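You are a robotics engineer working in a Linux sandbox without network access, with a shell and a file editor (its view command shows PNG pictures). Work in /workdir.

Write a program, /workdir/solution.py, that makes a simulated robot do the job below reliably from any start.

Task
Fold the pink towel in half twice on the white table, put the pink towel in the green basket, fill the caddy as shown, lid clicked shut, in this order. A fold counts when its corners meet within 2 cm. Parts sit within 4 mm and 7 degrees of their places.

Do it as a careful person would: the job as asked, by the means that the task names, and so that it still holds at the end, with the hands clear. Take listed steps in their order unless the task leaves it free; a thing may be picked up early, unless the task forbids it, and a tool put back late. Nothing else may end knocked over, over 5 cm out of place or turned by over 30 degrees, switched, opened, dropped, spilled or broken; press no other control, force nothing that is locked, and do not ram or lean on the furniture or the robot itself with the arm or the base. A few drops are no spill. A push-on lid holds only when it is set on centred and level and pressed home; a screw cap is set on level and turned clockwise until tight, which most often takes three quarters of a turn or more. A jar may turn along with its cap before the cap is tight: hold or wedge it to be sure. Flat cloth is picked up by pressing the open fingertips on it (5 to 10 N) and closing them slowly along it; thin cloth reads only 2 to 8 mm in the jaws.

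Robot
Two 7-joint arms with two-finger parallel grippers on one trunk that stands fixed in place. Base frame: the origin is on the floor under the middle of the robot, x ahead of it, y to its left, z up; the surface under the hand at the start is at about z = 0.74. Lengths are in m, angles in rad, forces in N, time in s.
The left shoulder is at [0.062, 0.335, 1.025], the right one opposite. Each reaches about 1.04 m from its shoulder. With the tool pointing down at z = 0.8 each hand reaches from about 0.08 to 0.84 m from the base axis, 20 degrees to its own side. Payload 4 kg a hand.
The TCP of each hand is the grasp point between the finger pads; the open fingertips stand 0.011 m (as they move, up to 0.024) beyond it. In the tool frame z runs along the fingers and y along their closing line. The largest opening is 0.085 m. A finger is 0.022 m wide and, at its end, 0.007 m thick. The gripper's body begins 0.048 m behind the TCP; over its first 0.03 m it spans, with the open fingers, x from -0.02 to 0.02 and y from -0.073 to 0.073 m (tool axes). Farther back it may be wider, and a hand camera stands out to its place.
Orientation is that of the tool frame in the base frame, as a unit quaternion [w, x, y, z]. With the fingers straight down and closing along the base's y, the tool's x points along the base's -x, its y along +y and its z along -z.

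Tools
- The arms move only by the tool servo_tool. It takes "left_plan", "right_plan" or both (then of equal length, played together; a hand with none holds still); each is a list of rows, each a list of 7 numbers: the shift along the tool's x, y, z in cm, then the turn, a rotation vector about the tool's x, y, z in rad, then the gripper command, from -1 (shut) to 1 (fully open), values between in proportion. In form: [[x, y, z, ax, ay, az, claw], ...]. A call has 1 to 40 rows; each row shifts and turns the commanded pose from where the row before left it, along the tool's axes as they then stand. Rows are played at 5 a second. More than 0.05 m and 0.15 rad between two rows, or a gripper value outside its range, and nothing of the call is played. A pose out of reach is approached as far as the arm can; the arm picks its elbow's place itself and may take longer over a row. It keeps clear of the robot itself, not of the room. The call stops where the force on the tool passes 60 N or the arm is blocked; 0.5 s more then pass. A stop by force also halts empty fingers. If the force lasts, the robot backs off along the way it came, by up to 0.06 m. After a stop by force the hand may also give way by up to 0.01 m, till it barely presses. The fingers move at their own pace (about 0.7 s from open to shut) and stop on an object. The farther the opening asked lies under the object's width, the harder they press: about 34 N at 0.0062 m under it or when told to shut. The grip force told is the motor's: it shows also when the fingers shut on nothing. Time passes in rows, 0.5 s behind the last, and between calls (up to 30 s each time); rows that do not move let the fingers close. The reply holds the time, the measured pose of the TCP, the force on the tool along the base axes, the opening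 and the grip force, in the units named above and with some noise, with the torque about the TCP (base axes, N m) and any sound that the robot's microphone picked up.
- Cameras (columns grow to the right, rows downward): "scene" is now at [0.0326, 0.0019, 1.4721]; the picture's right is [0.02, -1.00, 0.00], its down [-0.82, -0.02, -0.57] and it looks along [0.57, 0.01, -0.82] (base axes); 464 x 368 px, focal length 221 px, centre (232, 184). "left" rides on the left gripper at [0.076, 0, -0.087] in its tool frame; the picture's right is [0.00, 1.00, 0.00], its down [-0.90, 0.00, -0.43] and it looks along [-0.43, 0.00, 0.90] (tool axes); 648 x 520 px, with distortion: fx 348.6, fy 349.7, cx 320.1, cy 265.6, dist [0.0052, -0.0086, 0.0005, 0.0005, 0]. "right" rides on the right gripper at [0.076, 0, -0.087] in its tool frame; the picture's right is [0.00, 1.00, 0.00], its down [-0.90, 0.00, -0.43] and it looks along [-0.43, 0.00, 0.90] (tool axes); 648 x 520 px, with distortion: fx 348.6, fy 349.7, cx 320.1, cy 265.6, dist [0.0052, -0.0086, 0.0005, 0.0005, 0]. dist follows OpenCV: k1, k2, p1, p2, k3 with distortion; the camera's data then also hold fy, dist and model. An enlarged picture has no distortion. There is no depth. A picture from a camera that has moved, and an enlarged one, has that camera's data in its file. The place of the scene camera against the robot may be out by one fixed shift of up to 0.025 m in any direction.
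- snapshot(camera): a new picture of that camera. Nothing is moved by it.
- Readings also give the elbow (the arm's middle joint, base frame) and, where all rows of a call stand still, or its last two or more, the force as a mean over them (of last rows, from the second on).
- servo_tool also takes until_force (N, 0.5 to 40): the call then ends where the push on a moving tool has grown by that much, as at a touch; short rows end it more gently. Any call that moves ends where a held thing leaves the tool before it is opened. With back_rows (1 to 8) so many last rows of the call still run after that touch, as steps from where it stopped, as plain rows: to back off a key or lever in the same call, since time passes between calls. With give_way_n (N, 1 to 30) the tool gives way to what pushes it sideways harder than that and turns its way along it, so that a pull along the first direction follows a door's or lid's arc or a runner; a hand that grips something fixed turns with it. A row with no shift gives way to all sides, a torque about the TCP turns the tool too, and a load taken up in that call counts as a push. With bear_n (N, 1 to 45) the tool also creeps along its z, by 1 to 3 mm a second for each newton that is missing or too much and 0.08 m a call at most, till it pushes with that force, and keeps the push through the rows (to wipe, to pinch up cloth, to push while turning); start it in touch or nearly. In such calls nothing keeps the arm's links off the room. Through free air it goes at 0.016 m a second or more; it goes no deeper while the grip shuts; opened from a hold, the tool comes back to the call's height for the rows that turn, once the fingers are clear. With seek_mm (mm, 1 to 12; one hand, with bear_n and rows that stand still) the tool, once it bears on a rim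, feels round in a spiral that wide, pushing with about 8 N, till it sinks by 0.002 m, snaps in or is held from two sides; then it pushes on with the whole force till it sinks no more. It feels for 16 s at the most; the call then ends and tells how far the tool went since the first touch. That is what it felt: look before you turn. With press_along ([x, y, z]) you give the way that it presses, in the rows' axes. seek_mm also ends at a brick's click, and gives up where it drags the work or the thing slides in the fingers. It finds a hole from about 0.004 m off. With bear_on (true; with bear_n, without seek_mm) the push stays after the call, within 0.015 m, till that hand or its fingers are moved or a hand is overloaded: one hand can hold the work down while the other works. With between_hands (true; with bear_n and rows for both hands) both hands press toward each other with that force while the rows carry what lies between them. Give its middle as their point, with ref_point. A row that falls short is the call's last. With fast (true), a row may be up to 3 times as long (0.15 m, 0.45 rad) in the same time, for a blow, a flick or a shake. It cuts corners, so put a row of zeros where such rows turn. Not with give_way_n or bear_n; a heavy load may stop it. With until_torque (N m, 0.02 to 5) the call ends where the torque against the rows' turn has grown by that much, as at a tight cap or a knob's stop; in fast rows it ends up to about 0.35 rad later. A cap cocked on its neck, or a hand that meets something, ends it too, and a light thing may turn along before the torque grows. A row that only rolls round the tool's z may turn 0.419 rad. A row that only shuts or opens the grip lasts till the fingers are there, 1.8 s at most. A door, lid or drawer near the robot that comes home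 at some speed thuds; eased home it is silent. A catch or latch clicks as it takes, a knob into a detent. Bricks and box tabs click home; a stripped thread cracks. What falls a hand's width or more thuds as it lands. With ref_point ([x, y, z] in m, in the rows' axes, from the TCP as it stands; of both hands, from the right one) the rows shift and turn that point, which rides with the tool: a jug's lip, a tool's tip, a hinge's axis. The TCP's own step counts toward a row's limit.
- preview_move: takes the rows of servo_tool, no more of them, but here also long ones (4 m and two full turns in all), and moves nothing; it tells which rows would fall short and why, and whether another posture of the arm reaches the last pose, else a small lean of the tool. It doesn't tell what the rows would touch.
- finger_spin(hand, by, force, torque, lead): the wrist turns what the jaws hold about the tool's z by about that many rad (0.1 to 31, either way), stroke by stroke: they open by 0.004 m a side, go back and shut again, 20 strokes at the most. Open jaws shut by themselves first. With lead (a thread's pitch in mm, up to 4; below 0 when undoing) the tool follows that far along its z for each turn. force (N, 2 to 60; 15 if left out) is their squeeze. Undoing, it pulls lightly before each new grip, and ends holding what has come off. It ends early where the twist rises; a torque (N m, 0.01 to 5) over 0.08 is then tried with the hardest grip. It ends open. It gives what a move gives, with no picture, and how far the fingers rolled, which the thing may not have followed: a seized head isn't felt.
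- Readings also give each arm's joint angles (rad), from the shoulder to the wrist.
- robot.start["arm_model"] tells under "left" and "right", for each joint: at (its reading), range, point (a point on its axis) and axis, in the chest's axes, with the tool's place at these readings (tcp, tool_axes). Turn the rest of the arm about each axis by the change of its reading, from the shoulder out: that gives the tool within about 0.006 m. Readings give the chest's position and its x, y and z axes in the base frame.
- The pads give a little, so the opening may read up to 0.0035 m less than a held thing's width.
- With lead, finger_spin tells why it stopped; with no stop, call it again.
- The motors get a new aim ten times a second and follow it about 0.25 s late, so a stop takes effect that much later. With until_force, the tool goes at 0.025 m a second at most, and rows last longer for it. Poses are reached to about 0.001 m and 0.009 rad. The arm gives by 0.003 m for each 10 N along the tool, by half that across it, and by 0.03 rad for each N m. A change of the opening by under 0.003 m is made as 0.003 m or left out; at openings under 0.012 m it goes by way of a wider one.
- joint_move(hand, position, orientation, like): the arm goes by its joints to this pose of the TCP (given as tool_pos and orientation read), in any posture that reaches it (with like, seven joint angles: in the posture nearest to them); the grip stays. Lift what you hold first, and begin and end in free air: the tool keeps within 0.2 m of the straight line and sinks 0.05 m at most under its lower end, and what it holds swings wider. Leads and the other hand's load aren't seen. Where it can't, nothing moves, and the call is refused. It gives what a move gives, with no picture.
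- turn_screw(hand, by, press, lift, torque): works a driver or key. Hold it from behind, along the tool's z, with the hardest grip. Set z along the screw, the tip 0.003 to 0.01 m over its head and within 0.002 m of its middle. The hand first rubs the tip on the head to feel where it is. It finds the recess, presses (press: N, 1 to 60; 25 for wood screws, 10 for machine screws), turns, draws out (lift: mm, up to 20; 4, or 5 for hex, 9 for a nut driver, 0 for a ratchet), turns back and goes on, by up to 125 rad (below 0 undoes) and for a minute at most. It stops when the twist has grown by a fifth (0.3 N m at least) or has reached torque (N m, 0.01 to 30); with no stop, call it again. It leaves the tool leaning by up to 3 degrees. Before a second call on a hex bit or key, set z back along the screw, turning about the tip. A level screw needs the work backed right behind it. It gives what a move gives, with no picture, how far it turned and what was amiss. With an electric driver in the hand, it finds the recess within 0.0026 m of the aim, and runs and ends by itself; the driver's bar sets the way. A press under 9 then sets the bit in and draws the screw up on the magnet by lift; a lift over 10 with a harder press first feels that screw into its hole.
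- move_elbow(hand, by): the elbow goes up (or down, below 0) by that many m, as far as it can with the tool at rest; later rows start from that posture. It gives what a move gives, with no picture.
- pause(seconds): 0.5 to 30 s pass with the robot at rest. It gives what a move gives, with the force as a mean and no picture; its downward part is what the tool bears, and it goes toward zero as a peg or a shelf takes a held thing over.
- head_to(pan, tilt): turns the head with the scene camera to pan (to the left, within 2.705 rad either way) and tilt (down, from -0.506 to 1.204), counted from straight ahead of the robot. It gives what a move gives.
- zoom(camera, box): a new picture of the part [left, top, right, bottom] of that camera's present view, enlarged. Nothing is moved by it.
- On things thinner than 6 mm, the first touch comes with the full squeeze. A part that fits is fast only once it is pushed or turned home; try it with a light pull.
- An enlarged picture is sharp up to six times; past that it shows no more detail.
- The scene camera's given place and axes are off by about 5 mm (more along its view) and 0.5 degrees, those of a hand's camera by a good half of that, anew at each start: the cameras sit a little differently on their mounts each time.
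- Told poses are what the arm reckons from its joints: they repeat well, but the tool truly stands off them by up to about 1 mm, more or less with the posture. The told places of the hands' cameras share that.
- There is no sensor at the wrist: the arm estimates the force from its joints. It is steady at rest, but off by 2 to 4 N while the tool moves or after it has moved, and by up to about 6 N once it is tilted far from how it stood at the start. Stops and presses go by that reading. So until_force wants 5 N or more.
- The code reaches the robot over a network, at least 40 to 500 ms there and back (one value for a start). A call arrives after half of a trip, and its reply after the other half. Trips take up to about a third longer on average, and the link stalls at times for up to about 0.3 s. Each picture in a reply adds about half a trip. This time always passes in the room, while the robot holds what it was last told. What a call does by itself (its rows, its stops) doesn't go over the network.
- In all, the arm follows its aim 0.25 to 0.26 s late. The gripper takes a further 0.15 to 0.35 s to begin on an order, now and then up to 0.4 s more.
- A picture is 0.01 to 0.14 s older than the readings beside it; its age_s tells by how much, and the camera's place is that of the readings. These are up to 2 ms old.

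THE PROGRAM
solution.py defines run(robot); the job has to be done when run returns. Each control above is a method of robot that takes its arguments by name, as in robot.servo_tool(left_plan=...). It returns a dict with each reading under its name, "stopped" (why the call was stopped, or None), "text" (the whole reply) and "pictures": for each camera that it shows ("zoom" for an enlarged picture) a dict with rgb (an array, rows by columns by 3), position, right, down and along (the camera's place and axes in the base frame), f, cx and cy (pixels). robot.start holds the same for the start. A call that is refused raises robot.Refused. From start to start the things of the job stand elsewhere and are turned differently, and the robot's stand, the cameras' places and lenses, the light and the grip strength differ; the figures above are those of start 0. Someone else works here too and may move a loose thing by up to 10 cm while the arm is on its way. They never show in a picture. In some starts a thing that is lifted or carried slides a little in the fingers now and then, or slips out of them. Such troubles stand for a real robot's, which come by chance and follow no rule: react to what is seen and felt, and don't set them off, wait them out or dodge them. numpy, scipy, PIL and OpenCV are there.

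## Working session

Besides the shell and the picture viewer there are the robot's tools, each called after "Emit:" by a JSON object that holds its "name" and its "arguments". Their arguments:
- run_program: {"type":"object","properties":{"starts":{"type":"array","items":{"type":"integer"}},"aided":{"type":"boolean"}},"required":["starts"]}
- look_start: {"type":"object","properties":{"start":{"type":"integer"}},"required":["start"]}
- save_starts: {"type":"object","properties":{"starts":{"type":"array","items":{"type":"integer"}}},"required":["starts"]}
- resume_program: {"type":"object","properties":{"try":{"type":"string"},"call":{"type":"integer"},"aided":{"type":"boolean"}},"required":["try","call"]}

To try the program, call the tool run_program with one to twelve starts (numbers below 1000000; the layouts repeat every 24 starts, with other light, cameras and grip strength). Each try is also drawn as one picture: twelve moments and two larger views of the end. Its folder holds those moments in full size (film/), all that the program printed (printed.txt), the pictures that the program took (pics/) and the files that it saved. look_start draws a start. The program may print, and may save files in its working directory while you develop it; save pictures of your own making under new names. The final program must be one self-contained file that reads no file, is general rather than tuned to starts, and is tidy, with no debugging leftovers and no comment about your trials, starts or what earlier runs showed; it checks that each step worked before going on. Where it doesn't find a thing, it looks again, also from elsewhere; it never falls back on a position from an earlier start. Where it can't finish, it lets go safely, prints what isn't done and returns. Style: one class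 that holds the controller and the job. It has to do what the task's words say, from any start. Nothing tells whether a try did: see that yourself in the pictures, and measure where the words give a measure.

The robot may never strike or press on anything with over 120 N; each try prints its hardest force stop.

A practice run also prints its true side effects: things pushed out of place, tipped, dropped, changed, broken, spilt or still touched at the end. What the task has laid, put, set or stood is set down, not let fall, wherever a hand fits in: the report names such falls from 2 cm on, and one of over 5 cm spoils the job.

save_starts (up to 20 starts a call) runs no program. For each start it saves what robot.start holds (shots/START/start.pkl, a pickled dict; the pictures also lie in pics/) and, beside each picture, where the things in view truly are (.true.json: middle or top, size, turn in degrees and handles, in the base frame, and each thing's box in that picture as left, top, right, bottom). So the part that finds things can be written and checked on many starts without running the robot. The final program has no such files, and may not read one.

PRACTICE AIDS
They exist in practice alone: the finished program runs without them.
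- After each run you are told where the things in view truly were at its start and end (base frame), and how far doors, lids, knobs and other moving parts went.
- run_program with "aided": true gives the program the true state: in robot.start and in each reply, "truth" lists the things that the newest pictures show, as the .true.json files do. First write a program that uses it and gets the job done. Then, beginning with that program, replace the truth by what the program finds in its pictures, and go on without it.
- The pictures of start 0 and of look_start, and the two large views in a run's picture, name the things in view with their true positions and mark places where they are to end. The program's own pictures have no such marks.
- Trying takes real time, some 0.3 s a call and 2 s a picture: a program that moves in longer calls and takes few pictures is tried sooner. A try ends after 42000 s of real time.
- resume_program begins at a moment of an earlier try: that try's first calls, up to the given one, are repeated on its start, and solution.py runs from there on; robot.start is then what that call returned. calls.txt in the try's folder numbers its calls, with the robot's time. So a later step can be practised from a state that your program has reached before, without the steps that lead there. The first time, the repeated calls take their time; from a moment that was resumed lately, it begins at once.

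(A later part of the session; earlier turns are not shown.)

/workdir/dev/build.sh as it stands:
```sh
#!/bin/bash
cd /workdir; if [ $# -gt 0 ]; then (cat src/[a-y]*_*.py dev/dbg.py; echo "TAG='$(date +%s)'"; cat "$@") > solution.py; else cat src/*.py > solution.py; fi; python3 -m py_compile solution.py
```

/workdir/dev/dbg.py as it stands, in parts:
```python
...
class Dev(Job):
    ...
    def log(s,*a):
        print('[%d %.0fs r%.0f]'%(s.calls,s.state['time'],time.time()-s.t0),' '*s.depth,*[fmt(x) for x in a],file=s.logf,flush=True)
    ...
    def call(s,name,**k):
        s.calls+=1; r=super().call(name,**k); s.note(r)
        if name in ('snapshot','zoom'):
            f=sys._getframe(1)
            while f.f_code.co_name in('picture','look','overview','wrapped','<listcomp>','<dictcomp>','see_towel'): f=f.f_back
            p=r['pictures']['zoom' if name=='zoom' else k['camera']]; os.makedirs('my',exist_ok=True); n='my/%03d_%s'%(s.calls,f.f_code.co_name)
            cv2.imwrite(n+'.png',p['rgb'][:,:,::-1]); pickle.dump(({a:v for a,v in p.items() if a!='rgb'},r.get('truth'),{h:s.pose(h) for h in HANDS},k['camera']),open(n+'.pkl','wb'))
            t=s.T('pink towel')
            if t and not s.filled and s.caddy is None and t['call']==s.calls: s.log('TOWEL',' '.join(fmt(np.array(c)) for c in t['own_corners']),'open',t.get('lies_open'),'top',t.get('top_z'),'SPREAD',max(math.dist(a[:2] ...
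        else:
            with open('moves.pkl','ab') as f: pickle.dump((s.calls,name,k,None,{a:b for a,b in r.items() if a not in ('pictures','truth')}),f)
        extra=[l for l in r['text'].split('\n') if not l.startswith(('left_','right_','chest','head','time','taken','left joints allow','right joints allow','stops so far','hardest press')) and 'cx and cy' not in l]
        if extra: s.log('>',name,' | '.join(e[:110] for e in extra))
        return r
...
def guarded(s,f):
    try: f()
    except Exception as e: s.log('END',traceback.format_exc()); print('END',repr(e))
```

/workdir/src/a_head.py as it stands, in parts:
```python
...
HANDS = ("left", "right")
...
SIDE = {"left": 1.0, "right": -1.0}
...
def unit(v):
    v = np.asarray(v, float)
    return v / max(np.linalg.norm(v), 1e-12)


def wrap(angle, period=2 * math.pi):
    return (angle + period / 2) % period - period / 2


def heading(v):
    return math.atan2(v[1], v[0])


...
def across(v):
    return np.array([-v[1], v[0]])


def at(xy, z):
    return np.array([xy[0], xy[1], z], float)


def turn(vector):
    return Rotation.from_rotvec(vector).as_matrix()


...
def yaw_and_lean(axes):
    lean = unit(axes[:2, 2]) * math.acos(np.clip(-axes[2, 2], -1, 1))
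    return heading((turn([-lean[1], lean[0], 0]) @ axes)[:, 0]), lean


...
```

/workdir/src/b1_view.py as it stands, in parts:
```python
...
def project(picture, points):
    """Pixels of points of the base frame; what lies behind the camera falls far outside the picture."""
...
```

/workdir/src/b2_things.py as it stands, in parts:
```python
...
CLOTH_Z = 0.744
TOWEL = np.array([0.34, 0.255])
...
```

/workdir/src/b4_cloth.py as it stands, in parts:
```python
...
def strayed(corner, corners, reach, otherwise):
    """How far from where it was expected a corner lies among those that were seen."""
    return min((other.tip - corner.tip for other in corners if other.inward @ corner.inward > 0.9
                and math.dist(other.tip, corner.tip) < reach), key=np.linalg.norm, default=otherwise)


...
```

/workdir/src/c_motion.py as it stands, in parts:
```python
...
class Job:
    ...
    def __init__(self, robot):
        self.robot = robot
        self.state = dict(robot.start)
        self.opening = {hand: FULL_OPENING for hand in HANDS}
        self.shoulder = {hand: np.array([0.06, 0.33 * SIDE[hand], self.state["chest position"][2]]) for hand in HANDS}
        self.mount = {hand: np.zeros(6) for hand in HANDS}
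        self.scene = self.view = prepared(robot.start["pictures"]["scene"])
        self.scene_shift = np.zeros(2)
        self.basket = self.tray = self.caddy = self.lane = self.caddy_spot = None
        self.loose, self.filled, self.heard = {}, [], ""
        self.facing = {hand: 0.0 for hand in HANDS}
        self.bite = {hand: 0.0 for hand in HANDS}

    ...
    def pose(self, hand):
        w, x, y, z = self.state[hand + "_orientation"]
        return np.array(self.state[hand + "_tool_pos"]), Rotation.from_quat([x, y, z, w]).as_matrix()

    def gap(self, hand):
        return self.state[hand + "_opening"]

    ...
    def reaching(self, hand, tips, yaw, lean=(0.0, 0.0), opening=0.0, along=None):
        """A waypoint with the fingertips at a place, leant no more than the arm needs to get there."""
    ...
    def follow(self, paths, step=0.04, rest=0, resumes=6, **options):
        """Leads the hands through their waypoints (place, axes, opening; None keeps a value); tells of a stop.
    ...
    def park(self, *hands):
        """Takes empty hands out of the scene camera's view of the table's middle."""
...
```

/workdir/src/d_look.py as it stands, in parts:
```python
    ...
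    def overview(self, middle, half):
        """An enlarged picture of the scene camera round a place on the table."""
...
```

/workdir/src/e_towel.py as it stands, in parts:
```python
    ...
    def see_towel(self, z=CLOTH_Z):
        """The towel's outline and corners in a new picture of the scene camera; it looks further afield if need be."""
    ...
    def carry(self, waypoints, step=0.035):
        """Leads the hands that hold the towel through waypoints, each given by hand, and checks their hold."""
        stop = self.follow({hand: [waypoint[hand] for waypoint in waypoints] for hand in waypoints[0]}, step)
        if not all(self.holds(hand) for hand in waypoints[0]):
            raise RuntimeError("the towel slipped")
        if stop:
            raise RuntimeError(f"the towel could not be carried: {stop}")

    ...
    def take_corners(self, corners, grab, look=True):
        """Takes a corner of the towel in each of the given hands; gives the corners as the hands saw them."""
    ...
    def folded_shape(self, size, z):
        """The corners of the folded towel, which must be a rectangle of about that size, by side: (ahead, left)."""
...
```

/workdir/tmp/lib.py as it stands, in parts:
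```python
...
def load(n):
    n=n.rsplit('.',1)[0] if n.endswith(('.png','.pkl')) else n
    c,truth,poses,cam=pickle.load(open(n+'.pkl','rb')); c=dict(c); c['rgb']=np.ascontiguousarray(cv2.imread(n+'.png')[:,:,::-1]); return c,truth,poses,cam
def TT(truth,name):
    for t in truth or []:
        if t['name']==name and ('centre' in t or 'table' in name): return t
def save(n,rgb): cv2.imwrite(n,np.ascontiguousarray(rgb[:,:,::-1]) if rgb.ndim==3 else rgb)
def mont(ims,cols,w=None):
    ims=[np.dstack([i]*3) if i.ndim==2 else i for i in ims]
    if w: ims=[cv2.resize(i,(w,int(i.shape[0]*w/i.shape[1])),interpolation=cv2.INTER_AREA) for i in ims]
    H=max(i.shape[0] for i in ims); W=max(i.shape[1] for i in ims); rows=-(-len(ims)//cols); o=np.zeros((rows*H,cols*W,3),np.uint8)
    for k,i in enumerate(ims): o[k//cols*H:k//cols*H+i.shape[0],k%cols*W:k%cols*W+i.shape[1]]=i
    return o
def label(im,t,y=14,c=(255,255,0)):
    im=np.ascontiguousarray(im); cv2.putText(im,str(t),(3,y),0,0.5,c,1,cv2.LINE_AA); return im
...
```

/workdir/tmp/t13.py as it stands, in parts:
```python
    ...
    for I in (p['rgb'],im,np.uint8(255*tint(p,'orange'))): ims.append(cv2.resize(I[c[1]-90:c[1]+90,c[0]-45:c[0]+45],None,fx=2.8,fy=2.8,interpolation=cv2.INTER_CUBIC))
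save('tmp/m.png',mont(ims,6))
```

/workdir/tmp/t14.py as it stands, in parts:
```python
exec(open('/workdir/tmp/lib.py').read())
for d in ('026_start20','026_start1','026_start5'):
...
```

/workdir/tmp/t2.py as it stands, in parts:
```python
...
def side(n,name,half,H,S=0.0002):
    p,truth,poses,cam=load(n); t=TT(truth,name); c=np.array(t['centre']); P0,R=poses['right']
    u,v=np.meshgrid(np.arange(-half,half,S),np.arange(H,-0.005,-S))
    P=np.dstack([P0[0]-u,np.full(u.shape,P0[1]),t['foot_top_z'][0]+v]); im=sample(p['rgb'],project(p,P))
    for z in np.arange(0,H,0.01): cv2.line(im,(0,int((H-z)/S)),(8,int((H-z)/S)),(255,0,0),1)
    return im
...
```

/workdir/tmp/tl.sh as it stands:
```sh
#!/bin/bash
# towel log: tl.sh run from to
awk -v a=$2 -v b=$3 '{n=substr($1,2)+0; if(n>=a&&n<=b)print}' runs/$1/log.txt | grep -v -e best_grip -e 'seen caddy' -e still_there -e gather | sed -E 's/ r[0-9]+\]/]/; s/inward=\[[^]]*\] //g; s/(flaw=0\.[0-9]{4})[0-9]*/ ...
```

Emit:
{"name": "resume_program", "arguments": {"try": "026_start9", "call": 92, "aided": true}}

```text
start 9: the program ran to its end; ended at 260 s after 19 calls; force stops 0; side effects: none; picture: runs/030_start9/film.png
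truly, at the start (base frame, m): pink towel middle [0.523, -0.013, 0.76], its own corners [[0.555, -0.006, 0.743], [0.455, 0.068, 0.746], [0.465, -0.153, 0.743], [0.629, -0.038, 0.806]], 37% lying open; white table top [0.78, -0.31, 0.74], turned -90.0 degrees; green basket top [0.505, 0.333, 0.744], turned -86.0 degrees; wash caddy middle [0.641, -0.076, 0.758], turned -145.0 degrees; blue soap dish middle [0.481, -0.28, 0.754], turned -103.0 degrees; yellow soap middle [0.456, -0.39, 0.757], turned -103.0 degrees; red tooth mug middle [0.676, -0.297, 0.788], turned -130.0 degrees; toothpaste tube middle [0.674, -0.391, 0.806], turned -39.0 degrees; wooden comb middle [0.6, -0.425, 0.819], turned -103.0 degrees; orange toothbrush middle [0.649, -0.452, 0.833], turned -103.0 degrees; soap dish lid middle [0.578, -0.294, 0.755], turned 168.0 degrees; grey toiletries tray middle [0.561, -0.355, 0.762], turned -103.0 degrees; green basket middle [0.505, 0.333, 0.76], turned -86.0 degrees
truly, at the end (base frame, m): pink towel middle [0.526, 0.07, 0.753], its own corners [[0.417, 0.1, 0.746], [0.442, 0.114, 0.748], [0.443, 0.117, 0.743], [0.423, 0.068, 0.764]], 29% lying open; white table top [0.78, -0.31, 0.74], turned -90.0 degrees; green basket top [0.505, 0.333, 0.744], turned -86.0 degrees; wash caddy middle [0.466, -0.698, 0.758], turned -90.0 degrees; blue soap dish middle [0.481, -0.28, 0.754], turned -103.0 degrees; yellow soap middle [0.456, -0.39, 0.757], turned -103.0 degrees; red tooth mug middle [0.676, -0.297, 0.788], turned -130.0 degrees; toothpaste tube middle [0.674, -0.391, 0.806], turned -39.0 degrees; wooden comb middle [0.6, -0.425, 0.819], turned -103.0 degrees; orange toothbrush middle [0.649, -0.452, 0.833], turned -103.0 degrees; soap dish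 lid middle [0.578, -0.294, 0.755], turned 168.0 degrees; green basket middle [0.505, 0.333, 0.76], turned -86.0 degrees; grey toiletries tray middle [0.561, -0.355, 0.762], turned -103.0 degrees
END RuntimeError('the fold is not even')
```

```bash
cd /workdir; tmp/tl.sh 030_start9 9 100 220 | grep -v '^ '; cat > tmp/t15.py <<'E'
exec(open('/workdir/tmp/lib.py').read())
ims=[]
for n in sys.argv[1:]:
    p,t,_,_=load(n); K=np.array(TT(t,'pink towel')['own_corners']); c=project(p,[K.mean(0)+[0.06,-0.03,0]])[0]; r=p['f']*0.14/np.linalg.norm(K.mean(0)-p['position'])
    M=np.array([[200/r,0,200-c[0]*200/r],[0,200/r,170-c[1]*200/r]])
    im=cv2.warpAffine(p['rgb'],M,(400,340),flags=cv2.INTER_CUBIC); im=np.uint8(np.clip(im*min(1.5,225/np.percentile(im,95)),0,255))
    for k,q in enumerate(project(p,K)):
        u=M@[*q,1]; cv2.circle(im,(int(u[0]),int(u[1])),2,(0,255,255),-1); cv2.putText(im,str(k),(int(u[0])-12,int(u[1])+12),0,.4,(0,255,255))
    ims.append(label(im,n.split('runs/')[1].replace('start','').replace('/my','')[:18]))
save('tmp/m.png',mont(ims,min(4,len(ims))))
E
python3 tmp/t15.py runs/030_start9/my/*{second_fold,folded_shape}.png
```

```text
[10 244s] take_corners {left:<tip=[0.6267 -0.0978] angle=1.541 flaw=0.0002> right:<tip=[0.4671 -0.1082] angle=1.368 flaw=0.0016>} gaps (0.0068 0.0071) ([0.6046 -0.0853 0.7399] [0.4959 -0.0898 0.7437])
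[11 246s] carry (0.0071 0.0077) ([0.6017 0.0136 0.8023] [0.4891 0.0095 0.8067])
[12 246s] TOWEL [0.47 -0.006 0.832] [0.443 0.114 0.749] [0.443 0.117 0.743] [0.472 -0.002 0.804] top 0.843 SPREAD 0.1259
[13 248s] carry (0.0077 0.0071) ([0.5868 0.0575 0.7947] [0.476 0.0303 0.8007])
[19 259s] TOWEL [0.417 0.1 0.746] [0.442 0.114 0.748] [0.443 0.117 0.743] [0.423 0.068 0.764] top 0.778 SPREAD 0.05292
[19 259s] !! folded_shape RuntimeError('the fold is not even')
[19 259s] END Traceback (most recent call last):
```

View /workdir/tmp/m.png

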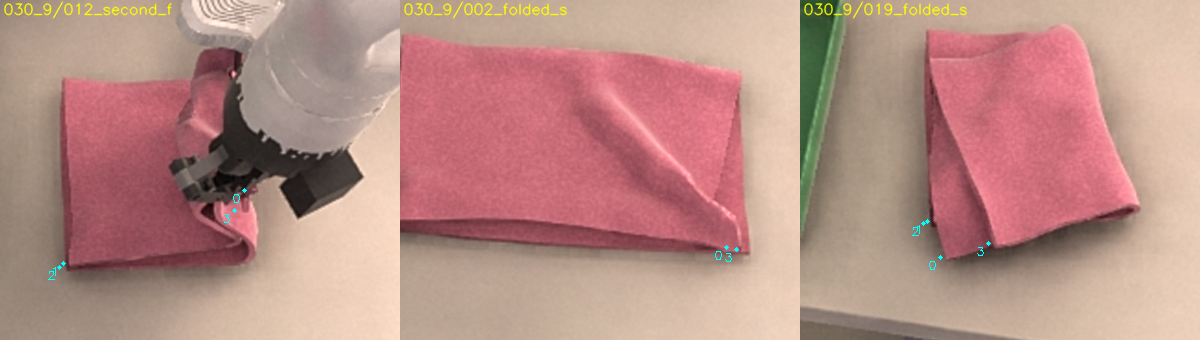

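```bash
cd /workdir; cat > dev/h5.py <<'E'
RUN=int(os.getcwd().split('/')[-1].split('_')[0]) if os.getcwd().split('/')[-1][:3].isdigit() else 0
def flip(s,lean0=0.3,lean1=0.3,D=0.083,h=0.036,release=(),lead=0.015,apart=0.005,bite=0.019,width=0.068,leanL=0.0):
    def state(tag):
        s.log('--',tag,s.tips('right'),s.gap('right')); s.overview(s.lane.middle+[0,.04],0.17)
    shape = s.folded_shape(TOWEL * [0.5, 1], CLOTH_Z + 0.004)
    s.facing = {"left": math.pi, "right": 0.0}
    grab=SimpleNamespace(bite=bite, width=width, depth=0.738, level=0.747, leans={"left": 0.0, "right": lean0})
    s.take_corners({hand: shape[SIDE[hand], -1] for hand in HANDS}, grab)
    starts = {hand: (s.tips(hand), *yaw_and_lean(s.pose(hand)[1])) for hand in HANDS}
    over = unit(sum(side[1] * corner.tip for side, corner in shape.items())); ahead=-across(over)
    near,far=shape[-1,1].tip,shape[1,1].tip
    F=[np.zeros(2),0.0]
    def wp(hand,along,up,frac,opening=0.0):
        tips,yaw,lean=starts[hand]; R=turn([0,0,F[1]])[:2,:2]
        p=tips[:2]+along*over+apart*SIDE[hand]*ahead*min(up/0.03,1)
        lean=lean*(1+(lean1/lean0-1)*frac) if hand=='right' else lean-leanL*frac*over
        return s.reaching(hand,at(near+F[0]+R@(p-near),tips[2]+up),yaw+F[1],R@lean,opening)
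    state('pinched')
    s.carry([{hand:wp(hand,a+l*lead*(hand=='right'),up,f) for hand in HANDS} for a,up,l,f in ((0.012,0.03,1,0.2),(0.05,0.052,1,0.6),(0.1,0.052,0,1))],0.02)
    cs=s.see_towel(CLOTH_Z+0.004)[1]
    a=strayed(shape[-1,1],cs,0.05,np.zeros(2)); b=strayed(shape[1,1],cs,0.05,a/2)
    F[:]=a,wrap(heading(far+b-near-a)-heading(far-near)); s.log('slid',a,b,F[1])
    end=over@(near-starts['right'][0][:2])-D
    s.carry([{hand:wp(hand,end,h,1) for hand in HANDS}],0.02); state('held')
    for along,up,o,look in release:
        s.follow({hand:[wp(hand,end+along,h+up,1,o)] for hand in HANDS},step=0.008,rest=1)
        if look: state('open %s %s %s'%(along,up,o))
    s.follow({hand:[wp(hand,end+along,0.13,1,o)] for hand in HANDS},step=0.02)
    s.park(*HANDS); state('end')
def run(robot):
    s=Dev(robot)
    s.lane=SimpleNamespace(left=.2035,right=-.205,front=.395,middle=np.array([.545,.0335])); s.basket=(np.array([.505,.336]),np.array([.218,.247]),.07); s.scene_shift=np.array([.003,.006])
    V=[dict(lean0=0.75,lean1=0.0,D=0.075,h=0.04,leanL=0.3,release=((0.001,0,0.016,1),(0.002,0,0.028,1),(0.003,0,0.045,1),(0.003,0.03,0.045,1))),
       dict(D=0.083,h=0.03,release=((0.001,0,0.014,1),(0.02,0,0.016,1),(0.04,0.005,0.022,1),(0.06,0.015,0.03,1)))]
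    guarded(s,lambda:flip(s,**V[(RUN-31)%len(V)]))
E
dev/build.sh dev/h5.py
```

```text
(no output)
```

Emit:
{"name": "resume_program", "arguments": {"try": "026_start9", "call": 92, "aided": true}}

```text
start 9: the program ran to its end; ended at 269 s after 30 calls; force stops 1, the hardest at 60 N; side effects: none; picture: runs/031_start9/film.png
truly, at the start (base frame, m): pink towel middle [0.523, -0.013, 0.76], its own corners [[0.555, -0.006, 0.743], [0.455, 0.068, 0.746], [0.465, -0.153, 0.743], [0.629, -0.038, 0.806]], 37% lying open; white table top [0.78, -0.31, 0.74], turned -90.0 degrees; green basket top [0.505, 0.333, 0.744], turned -86.0 degrees; wash caddy middle [0.641, -0.076, 0.758], turned -145.0 degrees; blue soap dish middle [0.481, -0.28, 0.754], turned -103.0 degrees; yellow soap middle [0.456, -0.39, 0.757], turned -103.0 degrees; red tooth mug middle [0.676, -0.297, 0.788], turned -130.0 degrees; toothpaste tube middle [0.674, -0.391, 0.806], turned -39.0 degrees; wooden comb middle [0.6, -0.425, 0.819], turned -103.0 degrees; orange toothbrush middle [0.649, -0.452, 0.833], turned -103.0 degrees; soap dish lid middle [0.578, -0.294, 0.755], turned 168.0 degrees; grey toiletries tray middle [0.561, -0.355, 0.762], turned -103.0 degrees; green basket middle [0.505, 0.333, 0.76], turned -86.0 degrees
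truly, at the end (base frame, m): pink towel middle [0.533, 0.078, 0.753], its own corners [[0.456, 0.139, 0.758], [0.439, 0.124, 0.749], [0.44, 0.126, 0.743], [0.448, 0.096, 0.765]], 28% lying open; white table top [0.78, -0.31, 0.74], turned -90.0 degrees; green basket top [0.505, 0.333, 0.744], turned -86.0 degrees; wash caddy middle [0.466, -0.698, 0.758], turned -90.0 degrees; blue soap dish middle [0.481, -0.28, 0.754], turned -103.0 degrees; yellow soap middle [0.456, -0.39, 0.757], turned -103.0 degrees; red tooth mug middle [0.676, -0.297, 0.788], turned -130.0 degrees; toothpaste tube middle [0.674, -0.391, 0.806], turned -39.0 degrees; wooden comb middle [0.6, -0.425, 0.819], turned -103.0 degrees; orange toothbrush middle [0.649, -0.452, 0.833], turned -103.0 degrees; soap dish lid middle [0.578, -0.294, 0.755], turned 168.0 degrees; green basket middle [0.505, 0.333, 0.76], turned -86.0 degrees; grey toiletries tray middle [0.561, -0.355, 0.762], turned -103.0 degrees
```

Emit:
{"name": "resume_program", "arguments": {"try": "026_start9", "call": 92, "aided": true}}

```text
start 9: the program ran to its end; ended at 267 s after 28 calls; force stops 0; side effects: none; picture: runs/032_start9/film.png
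truly, at the start (base frame, m): pink towel middle [0.523, -0.013, 0.76], its own corners [[0.555, -0.006, 0.743], [0.455, 0.068, 0.746], [0.465, -0.153, 0.743], [0.629, -0.038, 0.806]], 37% lying open; white table top [0.78, -0.31, 0.74], turned -90.0 degrees; green basket top [0.505, 0.333, 0.744], turned -86.0 degrees; wash caddy middle [0.641, -0.076, 0.758], turned -145.0 degrees; blue soap dish middle [0.481, -0.28, 0.754], turned -103.0 degrees; yellow soap middle [0.456, -0.39, 0.757], turned -103.0 degrees; red tooth mug middle [0.676, -0.297, 0.788], turned -130.0 degrees; toothpaste tube middle [0.674, -0.391, 0.806], turned -39.0 degrees; wooden comb middle [0.6, -0.425, 0.819], turned -103.0 degrees; orange toothbrush middle [0.649, -0.452, 0.833], turned -103.0 degrees; soap dish lid middle [0.578, -0.294, 0.755], turned 168.0 degrees; grey toiletries tray middle [0.561, -0.355, 0.762], turned -103.0 degrees; green basket middle [0.505, 0.333, 0.76], turned -86.0 degrees
truly, at the end (base frame, m): pink towel middle [0.534, 0.078, 0.753], its own corners [[0.439, 0.129, 0.752], [0.443, 0.116, 0.748], [0.444, 0.118, 0.743], [0.442, 0.106, 0.769]], 27% lying open; white table top [0.78, -0.31, 0.74], turned -90.0 degrees; green basket top [0.505, 0.333, 0.744], turned -86.0 degrees; wash caddy middle [0.466, -0.698, 0.758], turned -90.0 degrees; blue soap dish middle [0.481, -0.28, 0.754], turned -103.0 degrees; yellow soap middle [0.456, -0.39, 0.757], turned -103.0 degrees; red tooth mug middle [0.676, -0.297, 0.788], turned -130.0 degrees; toothpaste tube middle [0.674, -0.391, 0.806], turned -39.0 degrees; wooden comb middle [0.6, -0.425, 0.819], turned -103.0 degrees; orange toothbrush middle [0.649, -0.452, 0.833], turned -103.0 degrees; soap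 dish lid middle [0.578, -0.294, 0.755], turned 168.0 degrees; green basket middle [0.505, 0.333, 0.76], turned -86.0 degrees; grey toiletries tray middle [0.561, -0.355, 0.762], turned -103.0 degrees
```

```bash
cd /workdir; for r in 031 032; do tmp/tl.sh ${r}_start9 9 100 150 | grep -v -e '^ ' -e carry; done; python3 tmp/t15.py $(ls runs/031_start9/my/*state.png | tail -6) $(ls runs/032_start9/my/*state.png | tail -6)
```

```text
[10 247s] take_corners {left:<tip=[0.6268 -0.098] angle=1.525 flaw=0.0002> right:<tip=[0.4743 -0.1127] angle=1.399 flaw=0.0026>} gaps (0.008 0.0077) (
[10 247s] -- pinched [0.5088 -0.0834 0.7477] 0.0077
[11 247s] TOWEL [0.486 -0.11 0.763] [0.445 0.115 0.749] [0.445 0.117 0.743] [0.489 -0.109 0.757] top 0.783 SPREAD 0.2307
[13 250s] TOWEL [0.489 0.011 0.834] [0.445 0.12 0.749] [0.446 0.122 0.743] [0.488 0.008 0.828] top 0.838 SPREAD 0.1215
[13 250s] slid [-0.0081 -0.0251] [-0.0104 -0.0083] 0.09549
[14 252s] -- held [0.4947 0.06 0.7909] 0.008
[15 252s] TOWEL [0.485 0.047 0.824] [0.44 0.124 0.749] [0.441 0.126 0.743] [0.485 0.044 0.818] top 0.828 SPREAD 0.09306
[16 254s] -- open 0.001 0 0.016 [0.4865 0.0578 0.7855] 0.016
[17 254s] TOWEL [0.479 0.052 0.821] [0.439 0.124 0.749] [0.44 0.126 0.743] [0.479 0.043 0.813] top 0.822 SPREAD 0.09171
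[18 256s] -- open 0.002 0 0.028 [0.491 0.0584 0.786] 0.0281
[19 256s] TOWEL [0.485 0.063 0.822] [0.439 0.124 0.749] [0.44 0.126 0.743] [0.486 0.049 0.812] top 0.822 SPREAD 0.08969
[20 258s] -- open 0.003 0 0.045 [0.4913 0.0588 0.7862] 0.0452
[21 258s] TOWEL [0.456 0.139 0.759] [0.439 0.124 0.749] [0.44 0.126 0.743] [0.465 0.048 0.798] top 0.798 SPREAD 0.09144
[22 260s] -- open 0.003 0.03 0.045 [0.4945 0.0578 0.8152] 0.0452
[23 260s] TOWEL [0.456 0.139 0.758] [0.439 0.124 0.749] [0.44 0.126 0.743] [0.448 0.096 0.765] top 0.785 SPREAD 0.04374
[24 262s] > servo_tool stopped in row 4 (right hand): the arm was blocked (hand on the other arm); the commanded pose is now the meas
[27 265s] > servo_tool stopped in row 6 (left hand): the force on the tool passed its limit at 60 N (the readings are from after the 
[29 268s] -- end [0.3704 -0.3282 1.057] 0.0452
[10 244s] take_corners {left:<tip=[0.6269 -0.0981] angle=1.518 flaw=0.0002> right:<tip=[0.4677 -0.108] angle=1.442 flaw=0.0016>} gaps (0.0077 0.0071) 
[10 244s] -- pinched [0.4971 -0.0891 0.7439] 0.0071
[11 244s] TOWEL [0.478 -0.106 0.768] [0.444 0.114 0.749] [0.444 0.117 0.743] [0.479 -0.104 0.742] top 0.78 SPREAD 0.2256
[13 247s] TOWEL [0.47 -0.007 0.818] [0.444 0.115 0.749] [0.444 0.118 0.743] [0.472 -0.003 0.789] top 0.829 SPREAD 0.1277
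[13 247s] slid [-0.0098 -0.0299] [-0.0116 -0.0085] 0.1205
[14 249s] -- held [0.4883 0.0424 0.7744] 0.0077
[15 249s] TOWEL [0.471 0.024 0.798] [0.444 0.115 0.749] [0.444 0.118 0.743] [0.473 0.028 0.769] top 0.809 SPREAD 0.0978
[16 250s] -- open 0.001 0 0.014 [0.4788 0.0424 0.7719] 0.0145
[17 250s] TOWEL [0.465 0.027 0.803] [0.444 0.115 0.749] [0.444 0.118 0.743] [0.466 0.025 0.771] top 0.809 SPREAD 0.09557
[18 253s] -- open 0.02 0 0.016 [0.4824 0.0609 0.7734] 0.0145
[19 253s] TOWEL [0.478 0.064 0.815] [0.444 0.115 0.749] [0.444 0.118 0.743] [0.469 0.043 0.778] top 0.815 SPREAD 0.07906
[20 255s] -- open 0.04 0.005 0.022 [0.4788 0.081 0.7791] 0.0228
[21 255s] TOWEL [0.476 0.104 0.811] [0.444 0.115 0.749] [0.444 0.118 0.743] [0.468 0.063 0.789] top 0.811 SPREAD 0.06001
[22 258s] -- open 0.06 0.015 0.03 [0.4755 0.1011 0.7887] 0.0296
[23 258s] TOWEL [0.474 0.121 0.802] [0.444 0.115 0.749] [0.444 0.118 0.743] [0.465 0.095 0.806] top 0.806 SPREAD 0.03114
[27 267s] -- end [0.3802 -0.3302 1.056] 0.0296
[28 267s] TOWEL [0.439 0.129 0.752] [0.443 0.116 0.748] [0.444 0.118 0.743] [0.442 0.106 0.769] top 0.773 SPREAD 0.02319
```

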